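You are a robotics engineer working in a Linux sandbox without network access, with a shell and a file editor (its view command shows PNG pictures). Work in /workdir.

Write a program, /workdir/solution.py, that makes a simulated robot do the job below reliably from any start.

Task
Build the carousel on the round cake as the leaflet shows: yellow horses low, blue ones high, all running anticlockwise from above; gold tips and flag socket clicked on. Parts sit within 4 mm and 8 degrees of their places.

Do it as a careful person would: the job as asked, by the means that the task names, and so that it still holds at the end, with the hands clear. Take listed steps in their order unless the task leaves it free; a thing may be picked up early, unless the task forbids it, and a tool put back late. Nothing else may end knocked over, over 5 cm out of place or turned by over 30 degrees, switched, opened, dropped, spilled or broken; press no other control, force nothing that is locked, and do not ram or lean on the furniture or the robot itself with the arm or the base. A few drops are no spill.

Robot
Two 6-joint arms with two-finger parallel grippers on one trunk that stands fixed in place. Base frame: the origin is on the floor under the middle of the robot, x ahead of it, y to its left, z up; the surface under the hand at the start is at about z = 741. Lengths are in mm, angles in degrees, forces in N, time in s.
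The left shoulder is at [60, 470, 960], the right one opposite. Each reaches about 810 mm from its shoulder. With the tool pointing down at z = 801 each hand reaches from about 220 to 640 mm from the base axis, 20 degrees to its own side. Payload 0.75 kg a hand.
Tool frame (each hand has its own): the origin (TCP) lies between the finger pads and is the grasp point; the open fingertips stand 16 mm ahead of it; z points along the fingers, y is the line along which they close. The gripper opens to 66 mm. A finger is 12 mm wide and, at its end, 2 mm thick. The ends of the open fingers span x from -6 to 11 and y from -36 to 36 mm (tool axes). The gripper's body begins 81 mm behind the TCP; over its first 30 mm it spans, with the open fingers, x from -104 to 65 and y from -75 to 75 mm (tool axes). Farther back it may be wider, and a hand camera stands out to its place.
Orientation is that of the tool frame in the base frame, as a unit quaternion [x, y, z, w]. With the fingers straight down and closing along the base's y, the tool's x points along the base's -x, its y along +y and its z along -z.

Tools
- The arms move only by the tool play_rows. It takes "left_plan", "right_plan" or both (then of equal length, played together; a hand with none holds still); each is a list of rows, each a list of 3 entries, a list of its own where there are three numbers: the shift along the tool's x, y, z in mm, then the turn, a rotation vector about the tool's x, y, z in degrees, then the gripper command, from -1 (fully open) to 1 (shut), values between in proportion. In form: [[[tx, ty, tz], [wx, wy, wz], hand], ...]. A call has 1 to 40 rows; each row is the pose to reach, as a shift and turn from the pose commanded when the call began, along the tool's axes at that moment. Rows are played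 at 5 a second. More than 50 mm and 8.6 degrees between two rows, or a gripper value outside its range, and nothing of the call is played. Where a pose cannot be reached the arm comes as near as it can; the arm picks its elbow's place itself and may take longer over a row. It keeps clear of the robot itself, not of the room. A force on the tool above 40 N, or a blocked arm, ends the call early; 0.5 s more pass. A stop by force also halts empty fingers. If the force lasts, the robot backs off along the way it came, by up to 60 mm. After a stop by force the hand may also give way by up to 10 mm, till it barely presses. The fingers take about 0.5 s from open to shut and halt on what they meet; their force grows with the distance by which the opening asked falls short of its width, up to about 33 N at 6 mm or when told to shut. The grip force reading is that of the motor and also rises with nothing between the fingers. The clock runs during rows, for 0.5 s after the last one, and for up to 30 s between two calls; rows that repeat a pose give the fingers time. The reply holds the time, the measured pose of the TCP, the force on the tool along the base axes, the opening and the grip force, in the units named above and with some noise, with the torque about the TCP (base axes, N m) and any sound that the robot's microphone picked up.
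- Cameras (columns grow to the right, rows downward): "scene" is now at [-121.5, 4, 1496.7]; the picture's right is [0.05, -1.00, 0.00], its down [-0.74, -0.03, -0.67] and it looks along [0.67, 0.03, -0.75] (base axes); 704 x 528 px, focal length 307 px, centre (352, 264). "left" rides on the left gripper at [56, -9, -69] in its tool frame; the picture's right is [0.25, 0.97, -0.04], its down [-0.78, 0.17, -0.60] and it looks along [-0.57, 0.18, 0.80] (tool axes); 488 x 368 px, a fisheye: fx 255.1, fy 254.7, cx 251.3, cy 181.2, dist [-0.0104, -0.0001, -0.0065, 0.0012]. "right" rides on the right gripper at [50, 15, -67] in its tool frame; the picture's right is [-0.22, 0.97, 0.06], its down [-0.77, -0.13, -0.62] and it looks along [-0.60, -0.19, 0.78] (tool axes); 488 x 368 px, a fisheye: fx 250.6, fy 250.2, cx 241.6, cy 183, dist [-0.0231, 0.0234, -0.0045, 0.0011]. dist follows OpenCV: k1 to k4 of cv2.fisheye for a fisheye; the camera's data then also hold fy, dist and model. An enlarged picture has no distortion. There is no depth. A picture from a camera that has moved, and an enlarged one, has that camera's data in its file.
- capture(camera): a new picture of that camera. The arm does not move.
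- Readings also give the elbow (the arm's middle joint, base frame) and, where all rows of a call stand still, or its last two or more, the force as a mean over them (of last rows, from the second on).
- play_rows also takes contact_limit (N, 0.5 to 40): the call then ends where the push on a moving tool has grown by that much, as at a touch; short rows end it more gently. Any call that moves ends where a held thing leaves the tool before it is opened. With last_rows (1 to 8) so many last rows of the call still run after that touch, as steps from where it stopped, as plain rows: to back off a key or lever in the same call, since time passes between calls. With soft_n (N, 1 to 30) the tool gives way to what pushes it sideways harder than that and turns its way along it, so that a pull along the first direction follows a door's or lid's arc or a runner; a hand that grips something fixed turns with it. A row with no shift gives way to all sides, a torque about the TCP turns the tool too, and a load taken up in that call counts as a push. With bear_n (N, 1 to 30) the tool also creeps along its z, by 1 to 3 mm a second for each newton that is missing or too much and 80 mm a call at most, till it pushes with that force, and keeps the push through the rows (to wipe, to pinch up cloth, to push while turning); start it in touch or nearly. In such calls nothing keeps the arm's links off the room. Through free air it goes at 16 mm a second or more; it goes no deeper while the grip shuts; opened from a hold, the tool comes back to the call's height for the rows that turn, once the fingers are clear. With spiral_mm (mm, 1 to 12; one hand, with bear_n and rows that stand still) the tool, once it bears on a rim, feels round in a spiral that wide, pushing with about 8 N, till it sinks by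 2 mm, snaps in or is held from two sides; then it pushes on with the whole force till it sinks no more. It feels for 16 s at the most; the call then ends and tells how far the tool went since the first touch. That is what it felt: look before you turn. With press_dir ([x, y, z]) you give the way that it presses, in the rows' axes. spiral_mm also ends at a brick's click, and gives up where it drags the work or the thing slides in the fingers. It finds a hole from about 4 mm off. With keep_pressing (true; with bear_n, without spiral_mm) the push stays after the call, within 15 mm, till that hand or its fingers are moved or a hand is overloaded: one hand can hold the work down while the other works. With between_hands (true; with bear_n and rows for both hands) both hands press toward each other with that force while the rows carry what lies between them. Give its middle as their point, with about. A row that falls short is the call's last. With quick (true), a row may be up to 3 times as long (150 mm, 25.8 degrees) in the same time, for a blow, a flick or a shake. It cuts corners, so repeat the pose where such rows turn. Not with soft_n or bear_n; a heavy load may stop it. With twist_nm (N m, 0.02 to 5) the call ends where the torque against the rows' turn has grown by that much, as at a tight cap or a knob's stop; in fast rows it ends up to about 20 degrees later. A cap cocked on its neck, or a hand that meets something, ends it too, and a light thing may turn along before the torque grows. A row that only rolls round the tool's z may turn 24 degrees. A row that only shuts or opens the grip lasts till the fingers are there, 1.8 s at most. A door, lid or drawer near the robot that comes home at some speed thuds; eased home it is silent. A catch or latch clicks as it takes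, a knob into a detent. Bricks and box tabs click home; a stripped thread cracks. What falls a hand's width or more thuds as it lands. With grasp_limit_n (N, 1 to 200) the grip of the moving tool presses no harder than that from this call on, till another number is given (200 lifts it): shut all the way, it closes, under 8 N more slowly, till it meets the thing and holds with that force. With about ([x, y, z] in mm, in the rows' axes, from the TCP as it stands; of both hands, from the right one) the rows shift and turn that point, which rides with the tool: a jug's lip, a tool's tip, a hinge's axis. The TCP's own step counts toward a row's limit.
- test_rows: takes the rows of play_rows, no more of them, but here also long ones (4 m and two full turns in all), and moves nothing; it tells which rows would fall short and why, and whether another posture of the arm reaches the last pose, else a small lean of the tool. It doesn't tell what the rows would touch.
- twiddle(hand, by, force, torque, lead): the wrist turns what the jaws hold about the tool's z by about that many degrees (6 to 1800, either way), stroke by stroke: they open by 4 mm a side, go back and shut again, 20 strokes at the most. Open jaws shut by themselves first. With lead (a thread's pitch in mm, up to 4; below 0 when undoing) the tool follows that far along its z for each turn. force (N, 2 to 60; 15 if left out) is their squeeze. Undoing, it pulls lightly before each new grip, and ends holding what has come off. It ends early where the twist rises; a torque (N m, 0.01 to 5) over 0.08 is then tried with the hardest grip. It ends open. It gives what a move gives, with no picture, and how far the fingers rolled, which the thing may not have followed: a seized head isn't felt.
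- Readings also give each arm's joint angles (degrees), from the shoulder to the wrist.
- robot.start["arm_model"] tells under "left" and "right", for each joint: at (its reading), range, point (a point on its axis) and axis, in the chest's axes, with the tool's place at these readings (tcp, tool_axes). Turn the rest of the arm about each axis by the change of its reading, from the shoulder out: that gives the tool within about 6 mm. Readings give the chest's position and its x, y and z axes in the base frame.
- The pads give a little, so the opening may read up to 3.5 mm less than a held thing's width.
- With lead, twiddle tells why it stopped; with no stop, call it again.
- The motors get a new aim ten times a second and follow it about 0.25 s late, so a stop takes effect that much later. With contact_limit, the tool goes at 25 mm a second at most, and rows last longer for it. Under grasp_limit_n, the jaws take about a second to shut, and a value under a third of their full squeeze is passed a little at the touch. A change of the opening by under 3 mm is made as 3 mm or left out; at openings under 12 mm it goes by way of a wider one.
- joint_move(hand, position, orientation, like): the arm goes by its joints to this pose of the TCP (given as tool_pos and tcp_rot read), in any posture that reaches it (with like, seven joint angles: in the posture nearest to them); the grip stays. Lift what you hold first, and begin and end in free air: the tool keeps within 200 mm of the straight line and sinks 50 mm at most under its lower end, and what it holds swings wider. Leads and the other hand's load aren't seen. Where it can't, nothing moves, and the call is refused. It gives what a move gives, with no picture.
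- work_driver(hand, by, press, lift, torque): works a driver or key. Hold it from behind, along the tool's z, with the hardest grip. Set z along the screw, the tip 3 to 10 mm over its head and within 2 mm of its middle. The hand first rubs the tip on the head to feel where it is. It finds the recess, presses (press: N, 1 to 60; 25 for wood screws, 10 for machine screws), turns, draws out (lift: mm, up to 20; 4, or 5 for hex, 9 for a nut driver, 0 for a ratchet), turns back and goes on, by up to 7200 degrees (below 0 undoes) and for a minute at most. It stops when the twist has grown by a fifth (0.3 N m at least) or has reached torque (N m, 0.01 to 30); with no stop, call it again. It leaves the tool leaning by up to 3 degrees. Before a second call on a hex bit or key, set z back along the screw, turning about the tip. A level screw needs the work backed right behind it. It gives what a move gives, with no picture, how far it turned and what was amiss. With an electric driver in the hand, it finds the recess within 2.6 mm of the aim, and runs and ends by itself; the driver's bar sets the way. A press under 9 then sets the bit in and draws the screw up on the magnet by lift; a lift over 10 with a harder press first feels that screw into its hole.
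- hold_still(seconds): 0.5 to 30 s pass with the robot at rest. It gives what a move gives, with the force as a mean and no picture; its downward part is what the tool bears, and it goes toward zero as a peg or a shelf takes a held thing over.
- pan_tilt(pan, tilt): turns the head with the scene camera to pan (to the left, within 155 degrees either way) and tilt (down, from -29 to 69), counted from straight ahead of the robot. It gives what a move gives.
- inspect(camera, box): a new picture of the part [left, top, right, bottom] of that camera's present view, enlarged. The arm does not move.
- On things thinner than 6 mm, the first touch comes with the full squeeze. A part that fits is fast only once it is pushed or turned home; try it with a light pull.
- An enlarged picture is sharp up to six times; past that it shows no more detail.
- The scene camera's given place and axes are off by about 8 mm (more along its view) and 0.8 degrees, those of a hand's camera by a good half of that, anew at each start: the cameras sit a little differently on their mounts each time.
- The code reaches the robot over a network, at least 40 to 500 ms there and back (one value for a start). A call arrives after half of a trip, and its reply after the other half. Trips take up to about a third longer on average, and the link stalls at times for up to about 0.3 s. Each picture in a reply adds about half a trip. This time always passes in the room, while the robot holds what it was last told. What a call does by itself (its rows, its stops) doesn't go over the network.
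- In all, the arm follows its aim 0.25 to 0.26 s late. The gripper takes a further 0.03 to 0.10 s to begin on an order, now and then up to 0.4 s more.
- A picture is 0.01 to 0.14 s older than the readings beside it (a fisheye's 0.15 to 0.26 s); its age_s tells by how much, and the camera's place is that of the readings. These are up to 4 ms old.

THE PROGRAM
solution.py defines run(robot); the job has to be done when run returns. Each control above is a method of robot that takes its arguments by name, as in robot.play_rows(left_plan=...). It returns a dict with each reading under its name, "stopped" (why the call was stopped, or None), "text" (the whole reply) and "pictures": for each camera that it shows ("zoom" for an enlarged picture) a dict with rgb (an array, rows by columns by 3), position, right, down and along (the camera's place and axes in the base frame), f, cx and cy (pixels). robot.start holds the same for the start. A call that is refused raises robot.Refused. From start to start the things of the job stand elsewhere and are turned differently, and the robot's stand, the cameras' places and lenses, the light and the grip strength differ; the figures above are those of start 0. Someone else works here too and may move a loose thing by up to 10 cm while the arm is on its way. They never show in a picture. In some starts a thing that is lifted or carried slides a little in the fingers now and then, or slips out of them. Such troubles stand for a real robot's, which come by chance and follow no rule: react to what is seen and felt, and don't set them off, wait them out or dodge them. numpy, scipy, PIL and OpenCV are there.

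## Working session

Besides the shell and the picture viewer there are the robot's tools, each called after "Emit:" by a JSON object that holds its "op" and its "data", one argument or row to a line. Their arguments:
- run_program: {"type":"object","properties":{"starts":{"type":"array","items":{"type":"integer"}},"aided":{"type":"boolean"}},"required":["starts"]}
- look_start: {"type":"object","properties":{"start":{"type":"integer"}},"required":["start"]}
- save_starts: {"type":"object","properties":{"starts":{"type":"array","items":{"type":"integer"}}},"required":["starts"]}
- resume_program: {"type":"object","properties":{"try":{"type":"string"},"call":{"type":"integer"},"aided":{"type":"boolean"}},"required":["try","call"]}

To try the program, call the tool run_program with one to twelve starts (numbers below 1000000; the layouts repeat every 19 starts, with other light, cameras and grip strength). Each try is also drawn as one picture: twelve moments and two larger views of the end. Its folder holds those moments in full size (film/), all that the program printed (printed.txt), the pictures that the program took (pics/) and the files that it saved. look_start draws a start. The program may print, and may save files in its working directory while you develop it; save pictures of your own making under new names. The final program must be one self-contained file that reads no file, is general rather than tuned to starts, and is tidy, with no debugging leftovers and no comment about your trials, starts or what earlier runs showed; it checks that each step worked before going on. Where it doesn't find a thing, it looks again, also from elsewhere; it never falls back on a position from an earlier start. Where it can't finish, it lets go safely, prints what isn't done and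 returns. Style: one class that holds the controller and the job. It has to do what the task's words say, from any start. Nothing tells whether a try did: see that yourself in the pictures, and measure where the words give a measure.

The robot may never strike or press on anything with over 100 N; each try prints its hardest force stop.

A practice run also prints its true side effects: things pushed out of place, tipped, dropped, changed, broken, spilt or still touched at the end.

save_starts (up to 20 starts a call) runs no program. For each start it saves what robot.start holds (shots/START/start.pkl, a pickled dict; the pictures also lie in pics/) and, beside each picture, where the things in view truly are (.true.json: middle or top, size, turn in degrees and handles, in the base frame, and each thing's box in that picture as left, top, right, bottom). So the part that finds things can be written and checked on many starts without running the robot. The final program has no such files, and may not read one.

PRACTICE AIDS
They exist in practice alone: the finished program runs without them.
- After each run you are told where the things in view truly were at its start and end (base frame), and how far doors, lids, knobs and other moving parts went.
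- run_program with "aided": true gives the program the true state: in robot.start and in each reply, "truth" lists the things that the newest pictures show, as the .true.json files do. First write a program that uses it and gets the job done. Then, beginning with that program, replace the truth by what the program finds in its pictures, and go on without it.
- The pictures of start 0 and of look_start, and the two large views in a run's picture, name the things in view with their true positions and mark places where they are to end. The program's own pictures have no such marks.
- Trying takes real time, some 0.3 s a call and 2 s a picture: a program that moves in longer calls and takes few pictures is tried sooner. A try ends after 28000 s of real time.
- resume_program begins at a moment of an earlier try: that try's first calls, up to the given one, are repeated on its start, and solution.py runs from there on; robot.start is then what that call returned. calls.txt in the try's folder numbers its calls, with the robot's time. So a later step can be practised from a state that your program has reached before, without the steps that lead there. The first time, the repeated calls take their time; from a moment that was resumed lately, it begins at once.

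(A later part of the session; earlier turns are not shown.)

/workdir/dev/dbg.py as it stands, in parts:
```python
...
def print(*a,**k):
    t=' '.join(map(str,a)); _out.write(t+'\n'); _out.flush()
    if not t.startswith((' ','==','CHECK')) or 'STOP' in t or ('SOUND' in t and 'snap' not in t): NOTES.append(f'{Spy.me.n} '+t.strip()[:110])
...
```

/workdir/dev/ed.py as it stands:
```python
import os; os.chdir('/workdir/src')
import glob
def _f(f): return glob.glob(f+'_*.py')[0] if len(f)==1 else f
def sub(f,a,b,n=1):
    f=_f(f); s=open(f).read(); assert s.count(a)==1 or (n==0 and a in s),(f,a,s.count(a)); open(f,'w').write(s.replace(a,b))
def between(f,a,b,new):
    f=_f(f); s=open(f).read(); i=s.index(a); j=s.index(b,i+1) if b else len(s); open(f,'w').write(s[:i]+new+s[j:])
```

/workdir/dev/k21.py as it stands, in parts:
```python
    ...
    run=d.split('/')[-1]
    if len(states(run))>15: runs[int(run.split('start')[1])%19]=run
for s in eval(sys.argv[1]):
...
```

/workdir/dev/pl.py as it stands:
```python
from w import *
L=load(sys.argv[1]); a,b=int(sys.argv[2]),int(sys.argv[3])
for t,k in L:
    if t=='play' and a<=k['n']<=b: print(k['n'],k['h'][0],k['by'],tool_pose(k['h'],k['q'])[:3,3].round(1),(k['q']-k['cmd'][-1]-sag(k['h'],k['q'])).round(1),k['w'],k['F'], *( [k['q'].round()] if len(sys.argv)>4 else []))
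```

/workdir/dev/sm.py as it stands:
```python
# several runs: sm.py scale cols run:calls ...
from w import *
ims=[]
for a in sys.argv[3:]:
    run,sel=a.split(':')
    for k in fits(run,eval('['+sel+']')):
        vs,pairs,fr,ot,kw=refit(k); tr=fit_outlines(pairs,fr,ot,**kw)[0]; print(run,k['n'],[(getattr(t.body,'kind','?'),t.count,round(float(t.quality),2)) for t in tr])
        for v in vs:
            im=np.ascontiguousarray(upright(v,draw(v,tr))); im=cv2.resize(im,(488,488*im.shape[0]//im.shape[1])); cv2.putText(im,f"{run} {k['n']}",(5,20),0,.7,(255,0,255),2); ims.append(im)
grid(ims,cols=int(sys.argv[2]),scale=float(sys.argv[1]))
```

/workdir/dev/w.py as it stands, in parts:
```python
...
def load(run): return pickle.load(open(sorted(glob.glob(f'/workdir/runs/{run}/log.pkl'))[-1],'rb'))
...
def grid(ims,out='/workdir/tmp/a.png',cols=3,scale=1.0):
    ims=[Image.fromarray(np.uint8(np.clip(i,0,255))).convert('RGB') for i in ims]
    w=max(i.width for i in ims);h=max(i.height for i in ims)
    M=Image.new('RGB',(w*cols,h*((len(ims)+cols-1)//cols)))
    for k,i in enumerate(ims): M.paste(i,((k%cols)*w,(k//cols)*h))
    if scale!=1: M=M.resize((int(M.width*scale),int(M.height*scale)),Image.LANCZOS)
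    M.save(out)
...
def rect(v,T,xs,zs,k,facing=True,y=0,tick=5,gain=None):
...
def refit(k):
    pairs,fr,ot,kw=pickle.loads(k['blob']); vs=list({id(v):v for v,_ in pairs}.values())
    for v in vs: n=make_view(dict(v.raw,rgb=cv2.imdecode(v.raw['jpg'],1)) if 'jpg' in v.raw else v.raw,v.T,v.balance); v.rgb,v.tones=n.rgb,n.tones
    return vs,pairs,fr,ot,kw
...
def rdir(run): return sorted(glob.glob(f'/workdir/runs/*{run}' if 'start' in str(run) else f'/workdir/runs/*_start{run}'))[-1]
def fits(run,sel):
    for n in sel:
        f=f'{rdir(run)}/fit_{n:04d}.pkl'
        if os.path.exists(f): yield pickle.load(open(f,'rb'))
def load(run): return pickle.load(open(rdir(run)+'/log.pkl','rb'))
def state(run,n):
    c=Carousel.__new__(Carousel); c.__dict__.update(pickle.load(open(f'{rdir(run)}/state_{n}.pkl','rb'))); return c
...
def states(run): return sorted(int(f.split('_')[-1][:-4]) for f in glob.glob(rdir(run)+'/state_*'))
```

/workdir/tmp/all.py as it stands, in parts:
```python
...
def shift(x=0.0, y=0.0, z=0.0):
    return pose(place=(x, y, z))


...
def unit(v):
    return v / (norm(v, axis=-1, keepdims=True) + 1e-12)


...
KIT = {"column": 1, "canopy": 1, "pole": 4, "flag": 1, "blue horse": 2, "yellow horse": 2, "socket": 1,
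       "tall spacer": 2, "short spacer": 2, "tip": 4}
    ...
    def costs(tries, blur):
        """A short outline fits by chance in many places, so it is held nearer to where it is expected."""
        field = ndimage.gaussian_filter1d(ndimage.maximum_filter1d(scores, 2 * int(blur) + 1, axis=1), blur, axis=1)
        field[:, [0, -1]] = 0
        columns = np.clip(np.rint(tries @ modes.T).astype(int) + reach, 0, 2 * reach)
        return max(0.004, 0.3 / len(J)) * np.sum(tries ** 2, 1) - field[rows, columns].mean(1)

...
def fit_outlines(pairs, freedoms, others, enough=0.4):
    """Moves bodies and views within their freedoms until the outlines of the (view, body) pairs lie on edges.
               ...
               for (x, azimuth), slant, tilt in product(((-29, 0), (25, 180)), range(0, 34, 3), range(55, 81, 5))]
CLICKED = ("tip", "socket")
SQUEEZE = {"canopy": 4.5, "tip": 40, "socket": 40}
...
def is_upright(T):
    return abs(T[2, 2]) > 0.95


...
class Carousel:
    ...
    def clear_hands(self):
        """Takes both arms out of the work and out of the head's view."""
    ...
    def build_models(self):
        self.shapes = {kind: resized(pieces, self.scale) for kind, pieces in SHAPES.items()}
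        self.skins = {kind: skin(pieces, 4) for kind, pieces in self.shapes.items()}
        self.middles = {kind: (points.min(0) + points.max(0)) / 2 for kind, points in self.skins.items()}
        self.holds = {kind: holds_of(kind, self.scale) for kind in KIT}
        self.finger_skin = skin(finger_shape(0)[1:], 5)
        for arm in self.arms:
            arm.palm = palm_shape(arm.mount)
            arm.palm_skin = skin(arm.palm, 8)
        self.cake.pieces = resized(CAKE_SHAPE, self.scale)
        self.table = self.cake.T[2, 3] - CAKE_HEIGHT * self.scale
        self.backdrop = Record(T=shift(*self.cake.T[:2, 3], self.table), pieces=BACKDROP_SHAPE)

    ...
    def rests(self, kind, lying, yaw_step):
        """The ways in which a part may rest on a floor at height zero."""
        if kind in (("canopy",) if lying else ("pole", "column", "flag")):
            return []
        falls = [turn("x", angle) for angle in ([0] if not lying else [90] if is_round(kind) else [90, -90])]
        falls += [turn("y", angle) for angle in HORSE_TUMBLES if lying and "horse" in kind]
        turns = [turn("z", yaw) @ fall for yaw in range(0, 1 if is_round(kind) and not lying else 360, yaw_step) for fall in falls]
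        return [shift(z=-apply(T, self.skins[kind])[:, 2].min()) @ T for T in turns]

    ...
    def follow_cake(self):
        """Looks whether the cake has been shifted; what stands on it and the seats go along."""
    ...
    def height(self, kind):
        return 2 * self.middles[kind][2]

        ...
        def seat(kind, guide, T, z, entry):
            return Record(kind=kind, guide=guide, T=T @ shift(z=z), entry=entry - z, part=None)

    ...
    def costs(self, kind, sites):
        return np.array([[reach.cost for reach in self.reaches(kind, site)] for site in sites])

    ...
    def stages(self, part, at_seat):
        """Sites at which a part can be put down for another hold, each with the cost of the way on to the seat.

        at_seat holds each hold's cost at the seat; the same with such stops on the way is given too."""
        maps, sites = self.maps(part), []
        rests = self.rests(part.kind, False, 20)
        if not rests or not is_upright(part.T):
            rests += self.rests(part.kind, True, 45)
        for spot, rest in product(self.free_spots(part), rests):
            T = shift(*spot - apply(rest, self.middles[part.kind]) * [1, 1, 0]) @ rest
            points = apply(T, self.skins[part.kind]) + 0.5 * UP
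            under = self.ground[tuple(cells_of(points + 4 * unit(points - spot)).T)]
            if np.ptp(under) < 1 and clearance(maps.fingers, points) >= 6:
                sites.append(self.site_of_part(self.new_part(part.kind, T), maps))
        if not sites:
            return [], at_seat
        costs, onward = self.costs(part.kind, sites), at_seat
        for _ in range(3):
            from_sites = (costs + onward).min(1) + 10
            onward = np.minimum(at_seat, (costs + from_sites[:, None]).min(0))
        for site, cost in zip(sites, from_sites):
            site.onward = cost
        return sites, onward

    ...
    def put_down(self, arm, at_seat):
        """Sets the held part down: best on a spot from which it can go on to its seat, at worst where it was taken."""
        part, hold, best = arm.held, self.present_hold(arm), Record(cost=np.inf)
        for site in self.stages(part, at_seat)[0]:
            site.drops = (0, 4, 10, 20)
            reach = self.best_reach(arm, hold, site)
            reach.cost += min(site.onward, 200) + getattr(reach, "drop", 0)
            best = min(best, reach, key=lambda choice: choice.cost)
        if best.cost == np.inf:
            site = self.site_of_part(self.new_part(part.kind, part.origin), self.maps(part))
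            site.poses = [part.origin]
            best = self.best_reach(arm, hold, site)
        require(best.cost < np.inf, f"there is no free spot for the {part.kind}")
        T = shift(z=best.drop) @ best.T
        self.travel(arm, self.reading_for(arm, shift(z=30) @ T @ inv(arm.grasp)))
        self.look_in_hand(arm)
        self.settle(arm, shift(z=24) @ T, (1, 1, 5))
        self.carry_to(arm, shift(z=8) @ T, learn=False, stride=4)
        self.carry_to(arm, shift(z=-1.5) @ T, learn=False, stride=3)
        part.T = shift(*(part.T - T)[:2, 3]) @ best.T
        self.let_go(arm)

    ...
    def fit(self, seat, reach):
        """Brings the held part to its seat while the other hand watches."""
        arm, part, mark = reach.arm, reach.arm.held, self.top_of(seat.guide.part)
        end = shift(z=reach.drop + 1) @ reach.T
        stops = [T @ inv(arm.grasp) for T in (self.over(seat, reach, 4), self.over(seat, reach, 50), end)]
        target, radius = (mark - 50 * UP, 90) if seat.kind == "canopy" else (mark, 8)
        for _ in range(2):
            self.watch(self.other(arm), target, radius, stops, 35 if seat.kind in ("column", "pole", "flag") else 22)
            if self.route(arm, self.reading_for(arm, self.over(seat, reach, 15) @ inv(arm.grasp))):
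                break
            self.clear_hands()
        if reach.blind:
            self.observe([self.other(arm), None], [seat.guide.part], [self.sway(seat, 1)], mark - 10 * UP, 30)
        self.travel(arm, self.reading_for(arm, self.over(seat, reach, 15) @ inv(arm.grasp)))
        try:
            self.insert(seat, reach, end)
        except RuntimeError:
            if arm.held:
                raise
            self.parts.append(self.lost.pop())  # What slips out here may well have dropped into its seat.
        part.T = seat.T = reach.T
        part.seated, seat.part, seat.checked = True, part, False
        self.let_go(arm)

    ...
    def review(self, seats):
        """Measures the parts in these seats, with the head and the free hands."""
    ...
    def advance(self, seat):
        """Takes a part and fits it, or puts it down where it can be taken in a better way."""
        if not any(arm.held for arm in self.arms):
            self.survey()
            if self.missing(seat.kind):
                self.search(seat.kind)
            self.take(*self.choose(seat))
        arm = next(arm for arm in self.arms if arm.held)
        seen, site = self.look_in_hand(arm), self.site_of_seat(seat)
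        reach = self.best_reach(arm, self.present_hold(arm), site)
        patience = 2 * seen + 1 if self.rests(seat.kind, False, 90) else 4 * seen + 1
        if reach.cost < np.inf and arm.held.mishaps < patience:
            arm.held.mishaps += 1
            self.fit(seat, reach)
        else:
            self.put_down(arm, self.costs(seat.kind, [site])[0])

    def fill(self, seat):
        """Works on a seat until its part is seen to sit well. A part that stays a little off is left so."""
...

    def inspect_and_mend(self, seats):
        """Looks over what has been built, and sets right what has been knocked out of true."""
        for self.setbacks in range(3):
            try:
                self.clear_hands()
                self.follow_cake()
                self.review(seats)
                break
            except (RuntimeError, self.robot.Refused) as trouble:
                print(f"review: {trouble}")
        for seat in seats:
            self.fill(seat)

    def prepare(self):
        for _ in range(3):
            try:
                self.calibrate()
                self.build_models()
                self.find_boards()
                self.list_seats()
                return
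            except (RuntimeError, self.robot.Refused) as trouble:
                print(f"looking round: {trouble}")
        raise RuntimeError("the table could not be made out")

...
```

```bash
cd /workdir/dev; cat > e1.py <<'EOF'
from ed import *
sub('p','''        rests = self.rests(part.kind, False, 20)
        if not rests or not is_upright(part.T):
''','''        rests = self.rests(part.kind, False, 20)
        if part.kind in STICKS or not is_upright(part.T):
''')
sub('p','''        costs, onward = self.costs(part.kind, sites), at_seat
        for _ in range(3):
            from_sites = (costs + onward).min(1) + 10
            onward = np.minimum(at_seat, (costs + from_sites[:, None]).min(0))
''','''        to_take = to_leave = self.costs(part.kind, sites)
        for site in sites:
            site.drops = (0, 4, 10, 20)
        if part.kind in STICKS:
            to_leave = np.minimum(to_take, self.costs(part.kind, sites) + 20)
        onward = at_seat
        for _ in range(3):
            from_sites = (to_take + onward).min(1) + 10
            onward = np.minimum(at_seat, (to_leave + from_sites[:, None]).min(0))
''')
sub('q','''            site.drops = (0, 4, 10, 20)
''','')
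sub('q','2 * seen + 1 if self.rests(seat.kind, False, 90) else 4 * seen + 1','1 + seen * (4 if seat.kind in STICKS else 2)')
sub('o','if lying else ("pole", "column", "flag"))','if lying else STICKS)')
sub('q','35 if seat.kind in ("column", "pole", "flag") else 22','35 if seat.kind in STICKS else 22')
sub('f','CLICKED = ("tip", "socket")','STICKS, CLICKED = ("column", "pole", "flag"), ("tip", "socket")')
EOF
python e1.py; sed -i "s/if len(states(run))>15:/if len(states(run))>20 and run!='040_start63':/" k21.py
(timeout 570 python k21.py [6,8] "[(100,0),(70,70)]" > ../tmp/o1.txt 2>&1 & timeout 570 python k21.py [10,0] "[(100,0),(70,70)]" > ../tmp/o2.txt 2>&1; wait); cat ../tmp/o1.txt ../tmp/o2.txt
```

```text
6 (100, 0) [613. -36.]  pol:>r15 spa:>r2 spa:FAIL [no hand can bring the short spacer to its place x1] hor:FAIL [no hand can bring the yellow horse to its place x1] hor:>r3 hor:>r3 141s
6 (70, 70) [583.  34.]  spa:>r2 spa:>l15d60 hor:>r3 102s
8 (100, 0) [618.  -5.]  pol:>r16 spa:>r9d42 hor:>r4 hor:>r4 tip:>l4 fla:FAIL [no hand can bring the flag to its place x1] 129s
8 (70, 70) [588.  65.]  spa:l18d66 hor:l6d24 hor:>r3 hor:>r3 tip:>l3 fla:>l15 98s
10 (100, 0) [603.  54.]  pol:l11B spa:l29d72B spa:>l4 hor:>l3 hor:>r5 hor:>r3 fla:>l15 137s
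10 (70, 70) [573. 124.]  spa:l24d72 hor:>l3 hor:>l22d42 can:>l2 tip:>l2 soc:>l2 fla:>l15 192s
0 (100, 0) [590.  93.]  spa:l23d72 spa:l10d42 hor:>r4 fla:>l15 78s
```

```bash
cd /workdir/runs; for d in 040_start* 035_start5[79]; do echo -n "$d end: "; grep -A1 "  press" $d/debug.txt | grep " end" | sed 's/.*end [0-9]* \[ *[-0-9.]* *[-0-9.]* *\([-0-9.]*\).*/\1/' | tr '\n' ' '; echo -n " rev: "; grep -E "(rev|BAD) (tip|socket)" $d/debug.txt | sed 's/.*\(tip\|socket\) \[ *[-0-9.]* *[-0-9.]* *\([-0-9.]*\).*/\2/' | tr '\n' ' '; echo; done; grep -n "^== .*tip" -A12 040_start69/debug.txt | grep -v "  p \|took\|vb" | cut -c1-220; tail -22 040_start69/debug.txt | cut -c1-200
```

```text
040_start104 end: 0.3 -0.6 0.8 1.6 2.1  rev: -0.2 0. 0.4 0.5 1.7 
040_start124 end: 0.9 0.9 -0.8 0.8 1.9  rev: 1. 1.3 0.9 1.1 2.2 
040_start43 end: 0.8 0.8 0.9 0.4 1.7  rev: 1.2 1.1 0.8 -0. 2.2 
040_start44 end: 2.6 3. 3. 3. 1.6  rev: 3.2 3.3 4.3 3.3 1.9 
040_start62 end: 0.6 0.3 0.5 0.2 1.6  rev: 1.5 0.7 1.3 1.2 2.3 
040_start63 end: 1. 3.8 4.3 1.5  rev: 3.5 3.8 3.8 3.9 2.2 
040_start64 end: -0. 0.1 0.7 0.1 1.6  rev: 0.3 0.5 1. 0.8 2.2 
040_start65 end: 0.3 1.4 1.2 -0.1 1.9  rev: 1.3 1. 0.8 0.7 2.2 
040_start66 end: 0.9 0.5 0.8 0.3 1.9  rev: 1.2 1.1 1.2 1.1 2.4 
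040_start67 end: 0.8 0.7 0.6 0.3 0.2  rev: 1.7 1.3 1. 0.8 2.5 
040_start68 end: -0.6 0.8 0.3 -0.3 1.5  rev: 1. 1.2 1. 1. 2.4 
040_start69 end: 3.8 3.7 2.3 4.3 1.8  rev: 3.7 4.1 3.6 5. 2.4 
035_start57 end: -0.2 0.4 0.5 -0.3 1.8  rev: 0.5 0.9 0.5 0.4 1.9 
035_start59 end: 2.9 2.7 3.6 2. 1.8  rev: 3.8 4. 4.6 3.7 2.1 
172:== 721 tip right cost 1.8 tilt 55 at [ 366. -221.  761.] cpu 2.8
176-  j 736 [-4.9 -1.5 16.7] [0.9 0.4] [1. 1. 1. 1.] [ 0.5  0.  -1.4  0.  -0.2  0.7] g0.7
177-  j 740 [0.5 0.1 5.4] [0.9 0.1] [1. 1. 1. 1.] [ 0.5  0.1 -1.5 -0.1 -0.4  0.6] g0.6
178-  j 743 [ 0.   0.1 -3.1] [ 0.7 -0.7] [1. 1. 1. 1.] [ 0.3 -0.  -1.2 -0.5 -1.   0.1] g1.5
179-  SOUND 748 heard: snap
180-  press 749 True 0,0,3@40.7 0,0,6@39.7 -2,-3,7@37.1 2,0,10@35.7 -1,-1,10@31.1 -4,-4,0@33.7
181-  end 753 [ 0.5 -0.6  3.8 -1.  -0.2  0. ] [0.9 1. ] []
182-CHECKPOINT tip 753 1272.8
184:== 760 tip right cost 1.6 tilt 44 at [ 368. -275.  761.] cpu 2.1
188-  j 776 [-2.  -0.7 18.2] [-0.3  2.4] [1.  0.9 1.  1. ] [ 0.3 -0.  -0.8  0.4  0.3 -0.2] g0.2
189-  j 779 [-0.1  0.1  1.6] [0.4 2. ] [1.  0.9 1.  1. ] [-0.  -0.1 -0.3  0.3  0.1  0.2] g0.5
190-  j 782 [ 1.3  1.6 -0.8] [-0.5  1.9] [1.  0.9 1.  1. ] [-0.2 -0.1 -0.2  0.7  0.8 -0. ] g0.8
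191-  j 785 [0.6 1.8 8.5] [-0.2  0.2] [1. 1. 1. 1.] [-0.1 -0.1 -0.2  0.4 -0.6  0.3] g1.0
192-  j 792 [0.9 0.1 4.6] [-0.4 -0.1] [1. 1. 1. 1.] [-0.4 -0.3  0.3  0.7 -0.9  0.3] g0.7
193-  j 795 [0.5 0.2 5.7] [-0.4  0.1] [1. 1. 1. 1.] [-0.4 -0.2  0.3  0.6 -0.5  0.2] g0.8
194-  j 798 [ 0.  -0.2 -4.4] [-1.4  1.1] [0.9 0.9 1.  1. ] [-0.3 -0.1  0.   1.   1.  -0.3] g0.4
195-  SOUND 803 heard: snap
196-  press 804 True -11,-11,2@42.5 -8,-9,4@40.9 -8,-10,7@39.2 -7,-6,10@37.4 2,2,14@33.2 -2,-3,0@36.3
--
200:== 815 tip right cost 1.6 tilt 38 at [ 364. -368.  761.] cpu 1.5
204-  j 830 [-4.8  1.6 15. ] [1.5 0.9] [0.8 0.8 1.  1. ] [-0.6 -0.3  0.3  1.5  1.1 -0.3] g1.1
205-  j 835 [-0.4  0.4  4.9] [1.4 0.7] [0.8 0.9 1.  1. ] [-0.6 -0.3  0.3  1.7  1.2  0.2] g1.3
206-  j 838 [ 0.   0.2 -4.3] [0.7 0.9] [0.8 0.9 0.  1. ] [-0.9 -0.4  0.9  2.   0.9  0.2] g1.5
207-  SOUND 843 heard: snap
208-  press 844 True 1,3,5@39.4 0,1,6@37.7 -2,-3,6@35.8 -1,-1,9@34.1 -2,-2,9@29.8 0,1,1@31.8
209-  end 848 [-0.3  0.   2.3 -2.3  0.9 -0. ] [0.9 0.8] []
210-CHECKPOINT tip 848 1424.4
212:== 855 tip right cost 1.6 tilt 44 at [ 379. -333.  761.] cpu 0.7
216-  j 870 [ 0.  -1.2 14.3] [1.7 2.9] [1.  0.7 1.  1. ] [ 0.4  0.1 -2.2 -0.   1.7  0.5] g1.6
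217-  j 873 [0.1 0.  5.8] [2.6 3.2] [0.9 0.9 1.  1. ] [ 0.6  0.1 -2.3 -0.4  3.9  0.7] g1.9
218-  j 876 [-0.6 -0.5 -1.2] [1.1 0.2] [0.9 0.9 1.  1. ] [ 0.3  0.  -2.1 -0.5  3.3  1. ] g0.7
219-  SOUND 879 heard: snap
220-  press 880 True -2,-3,2@43.4 -1,-3,6@39.7 0,0,7@35.2 0,-1,0@37.4
221-  end 884 [ 0.1 -0.6  4.3  1.4 -1.   0. ] [0.9 0.9] []
222-CHECKPOINT tip 884 1487.7
224-== 892 socket right cost 1.5 tilt 44 at [ 425. -272.  761.] cpu 0.7
CHECKPOINT flag 958 1604.3
  rev canopy [ 0.7  0.1  0.1  0.1 -0.1  0.1] [0.8 0.9 1. ]
  rev tip [ 0.5  0.7  3.7 -0.3 -1.5 -0. ] [0.  1.  0.9]
  rev tip [ 0.  -0.5  4.1 -0.4 -4.1 -0. ] [0.6 0.  0.7]
  rev tip [-0.9  0.1  3.6 -0.2  1.7  0. ] [0.  0.9 0.9]
BAD tip [ 0.6 -0.8  5.   2.2 -1.4 -0. ] [1.  0.9 0.9]
  rev socket [ 0.  -0.2  2.4 -0.1 -0.8 -0. ] [0.8 0.9 0.8]
  rev flag [-0.2  0.2 -0.6  0.9  3.  -0.5] [0.9 1.  0.9]
  rev yellow horse [ 0.6 -0.5  0.9  0.6 -0.2  0.1] [0.9 0.8 0. ]
  rev yellow horse [ 0.   0.3  0.6  0.1 -0.   0.7] [0.8 0.9 0.9]
  rev blue horse [0.5 0.1 0.6 0.9 0.1 0.9] [0.8 0.7 1. ]
  rev blue horse [ 0.4 -0.1  1.1  0.2 -0.   1.4] [0.9 1.  1. ]
CHECKPOINT canopy 973 1645.7
  p 977 [401.8 100.  913.6] [ 0.   0.5  0.2  0.1 -0.   0. ] [0.73]
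  p 981 [401.8  99.7 913.7] [-0.   0.9  0.1  0.1 -0.  -0. ] [0.84]
  press 994 False 2,0,3@27.4 0,0,5@25.4 0,0,6@23.4 -5,2,9@22.3 -1,0,10@22.1 1,0,14@21.5 0,0,18@21.3 -4,3,19@21.2 -2,1,20@19.7 1,0,24@18.3 3,-2,1@20.6
corrected tip
  end 997 [ 0.3 -0.6  2.8  0.1 -1.1  0. ] [0.7 0. ] []
CHECKPOINT tip 997 1681.3
The carousel is built.
 JUDGE colu r0 a-24 z93 t0 | pole r64 a-0 z73 t0 | spac r64 a-0 z41 t0 | hors r64 a-1 z71 t0 y0 | pole r64 a0 z73 t0 | spac r64 a1 z51 t0 | hors r64 a-0 z91 t0 y0 | pole r65 a1 z73 t1 | spac r64 a-0 z
DONE 20 1688.9
```

```bash
cd /workdir/dev; for s in 66 44 67; do grep -A1 "  press" ../runs/040_start$s/debug.txt | grep " end" | cut -c1-150; done; cat > k24.py <<'EOF'
from w import *
ims=[]
for s in (69,44,66,67):
    L=open(rdir(f'040_start{s}')+'/debug.txt').read().splitlines()
    ns=[int(L[i+1].split()[1]) for i,l in enumerate(L) if l.startswith('  press') and L[i+1].startswith('  end')][:4]
    for k in fits(f'040_start{s}',ns):
        vs,pairs,fr,ot,kw=refit(k); tr=fit_outlines(pairs,fr,ot,**kw)[0]; b=pairs[0][1]
        v=min(vs,key=lambda v:unit(v.T[:3,3]-b.T[:3,3])[2])
        im=rect(v,shift(*b.T[:3,3]),(-16,16),(-12,22),11); cv2.putText(im,f'{s} {k["n"]}',(30,30),0,.6,(255,0,255),2); ims.append(im)
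grid(ims,cols=4)
EOF
python k24.py
```

```text
  end 721 [ 0.9  0.1  0.9  0.9  3.  -0. ] [1.  0.8] []
  end 761 [ 1.1 -0.5  0.5  0.7 -0.4 -0. ] [1.  0.6] []
  end 807 [ 0.   0.3  0.8 -0.3  1.7  0. ] [0.8 1. ] []
  end 850 [ 0.6 -1.3  0.3  0.3 -1.6 -0. ] [0.9 0.6] []
  end 891 [ 0.   0.   1.9 -0.2  0.3 -0. ] [1.  0.9] []
  end 931 [ 0.1  0.   2.6 -0.1 -0.8  0. ] [0.5 0.7] []
  end 970 [-0.2  0.2  3.  -3.2 -0.9 -0. ] [0.5 0.8] []
  end 1014 [ 0.4  0.   3.  -1.   3.2 -0. ] [1.  0.1] []
  end 1060 [-0.2  0.7  3.  -0.5  1.1 -0. ] [0.1 0.8] []
  end 1108 [ 0.1 -0.1  1.6 -0.3 -0.2 -0. ] [0.8 0.7] []
  end 863 [ 0.4  0.7  0.8 -2.5 -0.3 -0. ] [0.8 0.8] []
  end 909 [-0.6 -0.2  0.7  1.2  1.2  0. ] [0.9 0.9] []
  end 951 [-0.2 -1.   0.6  0.  -0.5 -0. ] [1.  0.6] []
  end 991 [ 0.4 -0.4  0.3  1.2  1.5 -0. ] [0.9 0.9] []
  end 1044 [ 0.6  0.   0.2 -1.   1.  -0. ] [0.8 1. ] []
```

View /workdir/tmp/a.png

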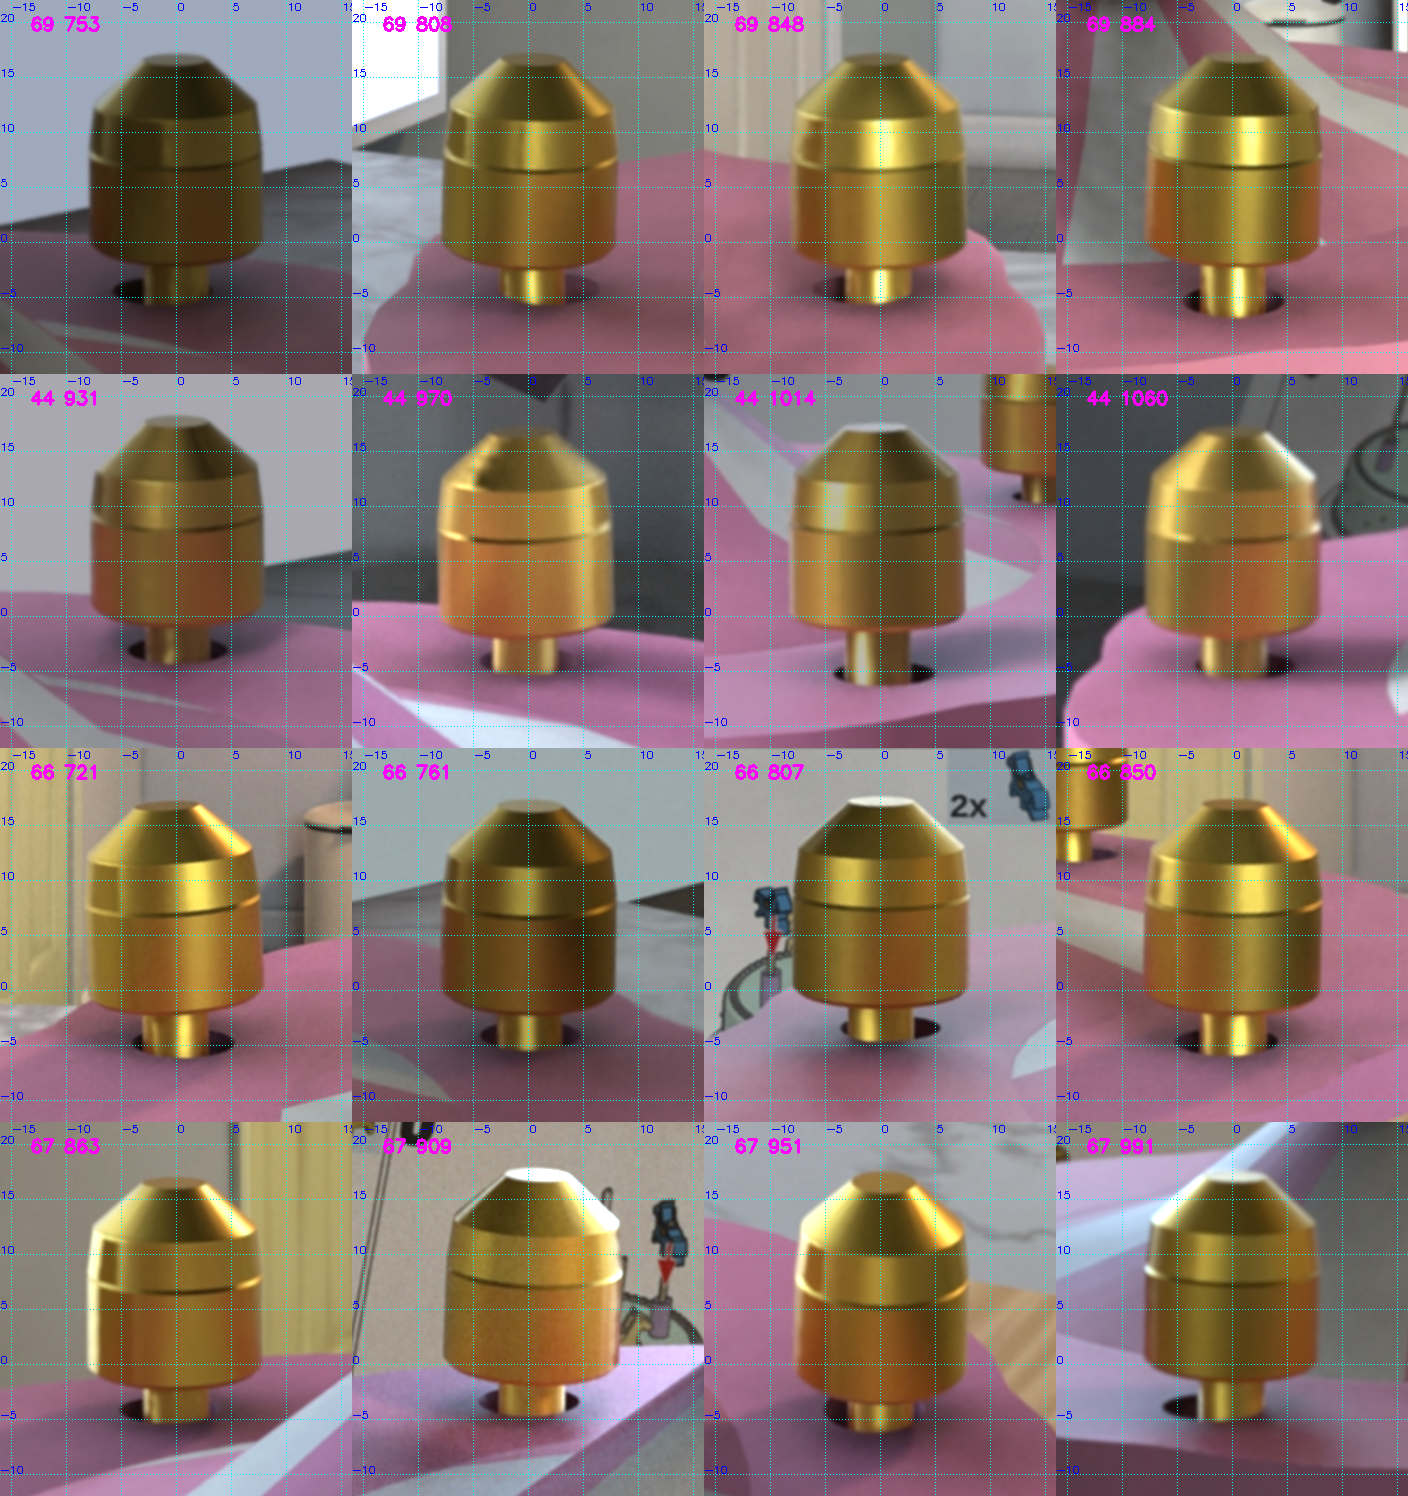

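```bash
cd /workdir/dev; python - <<'EOF'
from w import *
for s in (69,44,66,67,65):
    c=state(f'040_start{s}',states(f'040_start{s}')[0])
    print(s,round(c.scale,3),{k:round(float(c.height(k)-max(p.points[:,2].max() for p in c.shapes[k])),1) for k in KIT})
EOF
cat > e1.py <<'EOF'
from ed import *
sub('n','''        self.middles = {kind: (points.min(0) + points.max(0)) / 2 for kind, points in self.skins.items()}
''','''        corners = {kind: np.concatenate([piece.points for piece in pieces]) for kind, pieces in self.shapes.items()}
        self.middles = {kind: (points.min(0) + points.max(0)) / 2 for kind, points in corners.items()}
''')
between('q','    def inspect_and_mend','    def prepare','''    def inspect_and_mend(self, seats):
        """Looks over what has been built and sets right what is out of true, until a look finds no fault."""
        for attempt in range(3):
            self.setbacks = attempt
            try:
                self.clear_hands()
                self.follow_cake()
                self.review(seats)
            except (RuntimeError, self.robot.Refused) as trouble:
                print(f"review: {trouble}")
                continue
            if not any(map(self.sits_badly, seats)):
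                return
            for seat in seats:
                self.fill(seat)

''')
EOF
python e1.py; grep -n "self.height(\|self.middles" ../src/*.py | cut -c1-170; grep -h "rev canopy\|rev socket\|rev flag" ../runs/040_*/debug.txt | awk '{print}' | sed 's/\[ */[/' | awk '{a[$2]=a[$2]" "$5} END{for(k in a) print k,a[k]}'; grep -h "rev column\|rev pole\|rev short\|rev tall" ../runs/040_*/debug.txt | sed 's/ spacer//; s/\[ */[/' | awk '{a[$2]+=$5; n[$2]++} END{for(k in a) print k,a[k]/n[k]}'
```

```text
69 1.034 {'column': 0.0, 'canopy': 0.0, 'pole': -2.9, 'flag': 0.0, 'blue horse': 0.0, 'yellow horse': 0.0, 'socket': 0.0, 'tall spacer': -0.5, 'short spacer': -0.5, 'tip': 0.0}
44 1.035 {'column': 0.0, 'canopy': 0.0, 'pole': -2.9, 'flag': 0.0, 'blue horse': 0.0, 'yellow horse': 0.0, 'socket': 0.0, 'tall spacer': -0.5, 'short spacer': -0.5, 'tip': 0.0}
66 1.04 {'column': 0.0, 'canopy': 0.0, 'pole': 0.0, 'flag': 0.0, 'blue horse': 0.0, 'yellow horse': 0.0, 'socket': 0.0, 'tall spacer': -0.5, 'short spacer': -0.5, 'tip': 0.0}
67 1.026 {'column': 0.0, 'canopy': 0.0, 'pole': 0.0, 'flag': 0.0, 'blue horse': 0.0, 'yellow horse': 0.0, 'socket': 0.0, 'tall spacer': -0.5, 'short spacer': -0.5, 'tip': 0.0}
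65 0.99 {'column': 0.0, 'canopy': 0.0, 'pole': 0.0, 'flag': 0.0, 'blue horse': -0.2, 'yellow horse': -0.2, 'socket': -0.5, 'tall spacer': -0.5, 'short spacer': -0.5, 'tip': 0.0}
../src/n_travel.py:97:        self.middles = {kind: (points.min(0) + points.max(0)) / 2 for kind, points in corners.items()}
../src/o_survey.py:8:        return apply(part.T, self.middles[part.kind])
../src/o_survey.py:26:            return freedom([part], shift(*self.middle(part)), 2, slack * 100 / self.height(part.kind))
../src/o_survey.py:125:                offset = apply(rest, self.middles[kind])
../src/p_plan.py:5:        return 2 * self.middles[kind][2]
../src/p_plan.py:22:        pole_top = self.height("pole") - HOLE_DEPTH * self.scale
../src/p_plan.py:23:        pin_top = self.height("column") - HOLE_DEPTH * self.scale
../src/p_plan.py:28:        horses = [seat("blue horse" if k in blue else "yellow horse", poles[k], spots[k], self.height(spacers[k].kind), pole_top)
../src/p_plan.py:32:        socket = seat("socket", column, centre, level + self.height("canopy"), pin_top)
../src/p_plan.py:33:        top = level + self.height("canopy") + self.height("socket")
../src/p_plan.py:58:        ends = [part.T] + [part.T @ shift(z=self.height(part.kind)) @ turn("x", 180)] * either_way_up
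../src/p_plan.py:116:        return spots + [spot for spot in edges if room[tuple(cells_of(spot))] > 10 and self.height(part.kind) < 38]
../src/p_plan.py:127:            T = shift(*spot - apply(rest, self.middles[part.kind]) * [1, 1, 0]) @ rest
../src/q_work.py:41:            if quality > (0.8 if self.height(part.kind) > 100 else 0.55):
../src/q_work.py:151:        allowed = 2 if self.height(seat.kind) < 38 or seat.kind == "flag" else 0.6
flag  -1.5 -0.7 0. -1.1 0.1 -0.8 -0. 0.1 -0.4 -0.3 0. -0.6
socket  1.7 2.2 2.2 1.9 2.3 2.2 2.2 2.2 2.4 2.5 2.4 2.4
canopy  -0.4 0.2 0. -0.3 0.2 0. 0. 0.1 0.4 0.3 0.2 0.1
column 0.0333333
pole 0.233333
tall -0.220833
short -0.0958333
```

```bash
cd /workdir/runs; grep -c "  press" 03[0-9]_*/debug.txt 040_*/debug.txt | awk -F: '{s+=$2} END{print s}'; grep -B2 -A3 "  press [0-9]* False" 02[5-9]_*/debug.txt 03[0-9]_*/debug.txt 040_*/debug.txt | cut -c1-230 | head -70; echo; for d in 040_*; do grep -B3 "  press" $d/debug.txt | grep -A2 "  j" | grep -B2 press | grep "  j" | sed 's/\[ */[/' | awk '{printf "%s ",$5}'; echo; done
```

```text
208
028_start45/debug.txt-  j 978 [0.4 0.6 4.1] [-0.9 -0.1] [0.  0.7 0.  0.  1.  0. ] [ 3.  -0.4  1.8  1.9  1.7 -0.5]
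028_start45/debug.txt-  j 982 [ 0.2  0.6 -1.4] [-1.8  0. ] [0.  0.7 0.  0.  0.7 0. ] [ 3.6 -0.5  1.7  2.5  2.5 -1.3]
028_start45/debug.txt:  press 993 False 4,5,4@25.8 1,3,7@25.3 -1,0,9@24.3 0,-1,13@23.6 -2,-2,14@21.6 -1,-1,17@20.6 -9,-13,18@20.0 -7,-7,22@19.8 5,5,28@19.6 -6,-8,27@15.7 -1,-1,0@18.6
028_start45/debug.txt-tip: the tip could not be made out over its place
028_start45/debug.txt- took 1007 11.1 [-1.3 -1.5 -1.4  1.1 -2.   0.2] [0.76]
028_start45/debug.txt-  j 1012 [-0.1 -5.9 27.7] [ 2.9 -2.8] [1.  0.  0.  1.  1.  0.5] [-1.5 -2.1 -0.8 -2.  -1.4  2.9]
--
033_start106/debug.txt-  j 1008 [-0.2 -1.2  6. ] [-1.5 -0.1] [0.9 1.  0.8 0.5] [-0.6 -0.2 -0.3 -2.4  1.1 -2.3]
033_start106/debug.txt-  j 1011 [-3.6  0.1 -3.9] [-1.7  0.3] [0.9 1.  0.  0.7] [-0.6 -0.1 -0.2 -2.   1.3 -2.3]
033_start106/debug.txt:  press 1022 False 0,1,4@93.2 -3,-4,4@91.1 0,1,9@90.8 -1,-2,10@89.8 -1,0,12@89.6 -3,-1,15@89.0 -2,-2,17@89.1 0,0,22@89.0 -4,-2,18@71.4 -7,-5,19@71.6 0,0,2@72.4
033_start106/debug.txt-socket: the socket could not be made out over its place
033_start106/debug.txt-UNSEEN 1029 15.7 [-0.6 -0.1 -0.2 -2.   1.3 -2.3] [0.14]
033_start106/debug.txt-UNSEEN 1038 15.7 [-0.6 -0.1 -0.2 -2.   1.3 -2.3] [0.18]
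--
035_start59/debug.txt-  p 1023 [424.7 100.6 917. ] [-0.2  0.4  0.1  0.   0.  -0. ] [0.71]
035_start59/debug.txt-  p 1027 [424.7 100.7 917.2] [-0.3  0.3  0.1 -0.  -0.  -0. ] [0.93]
035_start59/debug.txt:  press 1040 False 2,-1,2@26.4 2,-1,6@24.8 0,0,8@23.1 -1,2,9@21.6 2,-2,12@21.3 -4,2,13@20.7 1,0,17@20.3 0,1,19@20.0 -1,0,19@16.2 -5,2,23@16.0 4,-2,2@18.5
035_start59/debug.txt-corrected tip
035_start59/debug.txt-  end 1043 [-0.5 -0.3  2.4  1.3  0.2 -0. ] [0.8 0. ] []
035_start59/debug.txt-CHECKPOINT tip 1043 1905.7
--
040_start63/debug.txt-  j 870 [ 0.2 -0.2  4.5] [ 0.1 -1. ] [1. 1. 1. 1.] [ 0.6 -0.2  0.5 -0.5 -0.9  0.4] g1.2
040_start63/debug.txt-  j 873 [ 0.3 -0.4 -6.4] [0.3 0.3] [1.  0.9 1.  1. ] [ 0.1 -0.3  1.   0.   0.5  0.4] g0.7
040_start63/debug.txt:  press 884 False -5,-1,2@35.8 -2,-1,6@33.9 -2,-1,9@32.3 4,0,11@31.8 -4,-2,12@30.6 -2,-1,16@30.2 -2,0,18@30.3 -10,-3,22@30.0 -2,0,25@29.6 1,0,28@29.5 0,0,0@31.9
040_start63/debug.txt-  j 886 [  0.6   0.4 -12.3] [-0.6 -0.2] [0.9 0.8 0.  0. ] [-0.6 -0.4  0.6  0.7 -0.8  0.4] g0.7
040_start63/debug.txt-  end 890 [-0.4 -0.1  2.8  0.4 -0.   0. ] [0.7 0.9] []
040_start63/debug.txt-CHECKPOINT tip 890 1576.5
--
040_start69/debug.txt-  p 977 [401.8 100.  913.6] [ 0.   0.5  0.2  0.1 -0.   0. ] [0.73]
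040_start69/debug.txt-  p 981 [401.8  99.7 913.7] [-0.   0.9  0.1  0.1 -0.  -0. ] [0.84]
040_start69/debug.txt:  press 994 False 2,0,3@27.4 0,0,5@25.4 0,0,6@23.4 -5,2,9@22.3 -1,0,10@22.1 1,0,14@21.5 0,0,18@21.3 -4,3,19@21.2 -2,1,20@19.7 1,0,24@18.3 3,-2,1@20.6
040_start69/debug.txt-corrected tip
040_start69/debug.txt-  end 997 [ 0.3 -0.6  2.8  0.1 -1.1  0. ] [0.7 0. ] []
040_start69/debug.txt-CHECKPOINT tip 997 1681.3

-1.3] -3. -2.9] -2.4] -6.3] 
-1.7] -2.9] -1.6] -2.9] -6. 
-3.4] -3.4] -2.8] -3.2] -4.5] 
-2.] -2.5] -2.7] -2.5] -5.3] 
-1.8] -1.5] -3.8] -2.7] -7. 
4.5] -6.4] 1.5] -2.8] -1.2] -6.9] 
-2.9] -2.9] -2.9] -2. -4.5] 
-3.] -1.7] -3.1] -1.6] -4.9] 
-1.2] -2.4] -2.7] -2.8] -7.4] 
-2.9] -2.8] -3. -3.1] -10.5] 
-3.4] -2.4] -3.1] -2.8] -5.3] 
-3.1] -4.4] -4.3] -1.2] -5.9] 
```

```bash
cd /workdir/runs/040_start63; grep -n "^== 8[0-9][0-9] tip" -A16 debug.txt | cut -c1-220 | head -48; cd ../../dev; python pl.py 040_start63 866 889; python - <<'EOF'
from w import *
L=load('040_start63')
for t,k in L:
    if t=='play' and k['n'] in (871,874,875,876): print(k['n'],k['text'][:120].replace('\n',' | '),'...',k['text'][-200:].replace('\n',' | '))
EOF
python sm.py 0.8 4 040_start63:870,873,886,890
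```

```text
202:== 849 tip right cost 2.1 tilt 60 at [ 394. -292.  758.] cpu 2.2
203-  p 852 [ 394.9 -293.8  758.1] [-0.3  0.7  1.  -0.  -0.1  0. ] [0.99]
204-  p 856 [ 394.3 -293.3  758.2] [-0.1  0.6  0.5  0.1 -0.2  0. ] [0.88]
205- took 860 14.5 [ 1.1 -0.1 -0.3  0.1  0.1 -0.1] [0.98]
206-  j 865 [ 1.7  0.7 15.6] [ 0.3 -0.5] [1. 1. 1. 1.] [ 0.8 -0.2  0.3 -0.2 -0.1  0.3] g1.3
207-  j 870 [ 0.2 -0.2  4.5] [ 0.1 -1. ] [1. 1. 1. 1.] [ 0.6 -0.2  0.5 -0.5 -0.9  0.4] g1.2
208-  j 873 [ 0.3 -0.4 -6.4] [0.3 0.3] [1.  0.9 1.  1. ] [ 0.1 -0.3  1.   0.   0.5  0.4] g0.7
209-  press 884 False -5,-1,2@35.8 -2,-1,6@33.9 -2,-1,9@32.3 4,0,11@31.8 -4,-2,12@30.6 -2,-1,16@30.2 -2,0,18@30.3 -10,-3,22@30.0 -2,0,25@29.6 1,0,28@29.5 0,0,0@31.9
210-  j 886 [  0.6   0.4 -12.3] [-0.6 -0.2] [0.9 0.8 0.  0. ] [-0.6 -0.4  0.6  0.7 -0.8  0.4] g0.7
211-  end 890 [-0.4 -0.1  2.8  0.4 -0.   0. ] [0.7 0.9] []
212-CHECKPOINT tip 890 1576.5
213-  vb 1.05 1.01
214:== 897 tip left cost 2.9 tilt 50 at [563. 289. 758.] cpu 1.6
215-  p 900 [564.2 289.6 758.3] [-0.6 -0.1 -1.   0.   0.1 -0. ] [0.96]
216-  p 904 [565.7 289.3 758.2] [-1.2  0.1 -0.   0.1 -0.  -0. ] [0.98]
217- took 909 14.7 [-0.7  0.2 -0.1 -0.6 -1.4 -0.1] [0.9]
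218-  j 914 [ 0.4 -2.9 17.5] [ 0. -1.] [0.9 0.8 1.  1. ] [-0.9  0.3  0.9 -1.4  0.3  0.3] g2.6
219-  j 921 [1.7 5.5 5.6] [-0.1 -0.5] [0.9 0.9 1.  1. ] [-0.4  0.1 -0.6 -1.1 -0.1 -0. ] g1.0
220-  j 928 [ 0.7 -0.7  3. ] [-0.5 -1.8] [0.8 0.8 1.  1. ] [-0.8  0.3  1.  -1.7  0.4  0.7] g1.2
221-  j 931 [-0.1  0.   4.8] [-0.8 -2. ] [0.8 0.8 1.  1. ] [-1.   0.4  1.3 -1.9  0.3  0.9] g1.1
222-  j 934 [ 0.9 -0.1  1.5] [-1.2 -1.4] [0.8 0.7 1.  1. ] [-1.   0.4  1.4 -2.   0.3  0.8] g1.2
223-  SOUND 939 heard: snap
224-  press 940 True -2,1,2@28.9 -13,10,4@25.0 -4,2,8@22.7 7,-4,11@20.8 -6,6,11@16.7 10,-8,1@18.7
225-  end 944 [ 0.4 -0.5  1.  -0.2 -0.9  0. ] [0.1 0.6] []
226-CHECKPOINT tip 944 1662.9
227-  vb 1.05 1.01
228-== 951 tip right cost 1.6 tilt 44 at [ 428. -352.  758.] cpu 1.2
229-  p 954 [ 427.9 -352.3  758.2] [ 0.   0.3  0.2 -0.   0.  -0. ] [0.93]
230-  p 958 [ 428.6 -353.2  758.1] [-0.3  0.7  0.8 -0.1 -0.1  0. ] [0.99]
866 r step [613.7 -93.5 950.8] [-0.  -0.6 -1.1 -0.5 -0.   0.7] 14.5 [3.5, 0.7, 3.8]
867 r step [611.6 -92.9 951.8] [-0.1  1.  -1.  -0.3  0.   0.7] 14.5 [13.6, 6.0, -4.6]
868 r step [611.3 -93.4 949.7] [-0.1 -0.2 -0.7 -0.1  0.1  0.2] 14.5 [7.0, 3.3, 1.4]
871 r step [612.1 -94.6 938.6] [-0.2 -0.9 -0.4 -0.1 -0.3  0.4] 14.5 [2.6, -0.6, 3.2]
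874 r press [611.7 -95.2 935.8] [-0.  -0.9 -0.5  0.4 -0.   0. ] 14.5 [-5.2, -1.9, 2.8]
875 r press [611.6 -94.9 933.9] [-0.1 -1.2 -0.8  1.   0.  -0.4] 14.5 [-2.8, -1.0, 6.9]
876 r press [611.4 -95.7 932.3] [-0.2 -1.6 -1.   0.5  0.   0.3] 14.5 [-2.0, -1.5, 9.0]
877 r press [611.5 -94.9 931.8] [-0.3 -2.1 -1.2  1.3 -0.2 -0.1] 14.5 [4.2, 0.6, 11.3]
878 r press [610.2 -95.  930.6] [-0.3 -2.6 -1.4  1.3  0.1  0.1] 14.5 [-4.3, -2.3, 12.9]
879 r press [610.9 -94.8 930.2] [ 0.  -2.9 -1.6  2.1  0.  -0.3] 14.5 [-2.0, -1.0, 16.6]
880 r press [611.2 -94.9 930.3] [ 0.2 -3.4 -2.   2.3  0.1 -0.3] 14.5 [-2.3, 0.4, 18.2]
881 r press [611.1 -95.2 930. ] [ 0.3 -3.9 -2.3  2.2  0.2  0.1] 14.5 [-10.0, -3.1, 22.4]
882 r press [612.5 -96.1 929.6] [ 0.1 -4.4 -2.5  2.4 -0.3  0.3] 14.5 [-2.8, -0.7, 25.1]
883 r press [610.9 -94.9 929.5] [-0.4 -4.9 -2.8  2.8  0.  -0.3] 14.5 [1.3, 0.6, 28.7]
884 r press [612.  -93.5 931.9] [ 0.1  0.1 -0.4  0.3 -0.   0.3] 14.5 [-0.3, 0.0, -0.1]
887 r open_to [611.8 -94.  931.1] [ 0.1  0.1 -0.4 -0.2 -0.   0.4] 25.4 [0.0, -1.6, -1.5]
888 r step [611.  -93.2 957.2] [ 0.1  1.   0.2  0.3  0.1 -0.2] 25.4 [-0.3, -0.2, -5.8]
871 t: 1555.9 | left_tool_pos: [519.1, -20.5, 958.0] | left_tcp_rot: [0.232, 0.844, -0.127, 0.466] | left_contact_force: [-6.5, 10 ... , 1143.1] | right joints allow a turn about the tool's z of: [260.0, -80.0] | chest position: [0.1, -0.1, 960.1] | chest axes: [[1.0, 0.0, 0.0], [0.0, 1.0, 0.0], [0.0, 0.0, 1.0]] | head pan, tilt: [0.1, 49.9]
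874 t: 1557.8 | left_tool_pos: [519.1, -20.5, 958.0] | left_tcp_rot: [0.232, 0.844, -0.127, 0.466] | left_contact_force: [-6.3, 9. ... , 1142.0] | right joints allow a turn about the tool's z of: [260.0, -80.0] | chest position: [0.1, -0.1, 960.1] | chest axes: [[1.0, 0.0, 0.0], [0.0, 1.0, 0.0], [0.0, 0.0, 1.0]] | head pan, tilt: [0.1, 49.9]
875 t: 1559.3 | left_tool_pos: [519.1, -20.5, 958.0] | left_tcp_rot: [0.232, 0.844, -0.127, 0.466] | left_contact_force: [-5.5, 9. ... ] | right joints allow a turn about the tool's z of: [260.0, -80.0] | chest position: [-0.0, -0.1, 960.1] | chest axes: [[1.0, 0.0, 0.0001], [0.0, 1.0, 0.0], [-0.0001, 0.0, 1.0]] | head pan, tilt: [0.1, 49.9]
876 t: 1560.7 | left_tool_pos: [519.1, -20.5, 958.0] | left_tcp_rot: [0.232, 0.844, -0.127, 0.466] | left_contact_force: [-7.0, 9. ... ] | right joints allow a turn about the tool's z of: [260.0, -80.0] | chest position: [-0.0, -0.1, 960.1] | chest axes: [[1.0, 0.0, 0.0001], [0.0, 1.0, 0.0], [-0.0001, 0.0, 1.0]] | head pan, tilt: [0.1, 49.9]
040_start63 870 [('tip', 71, 1.0), ('tip', 54, 0.97), ('pole', 102, 0.99), ('pole', 69, 0.98)]
040_start63 873 [('tip', 80, 0.99), ('tip', 54, 0.88), ('pole', 28, 1.0), ('pole', 12, 1.0)]
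040_start63 886 [('tip', 80, 0.93), ('tip', 49, 0.87), ('pole', 18, 0.0), ('pole', 0, 0.0)]
040_start63 890 [('tip', 111, 0.7), ('tip', 125, 0.88)]
```

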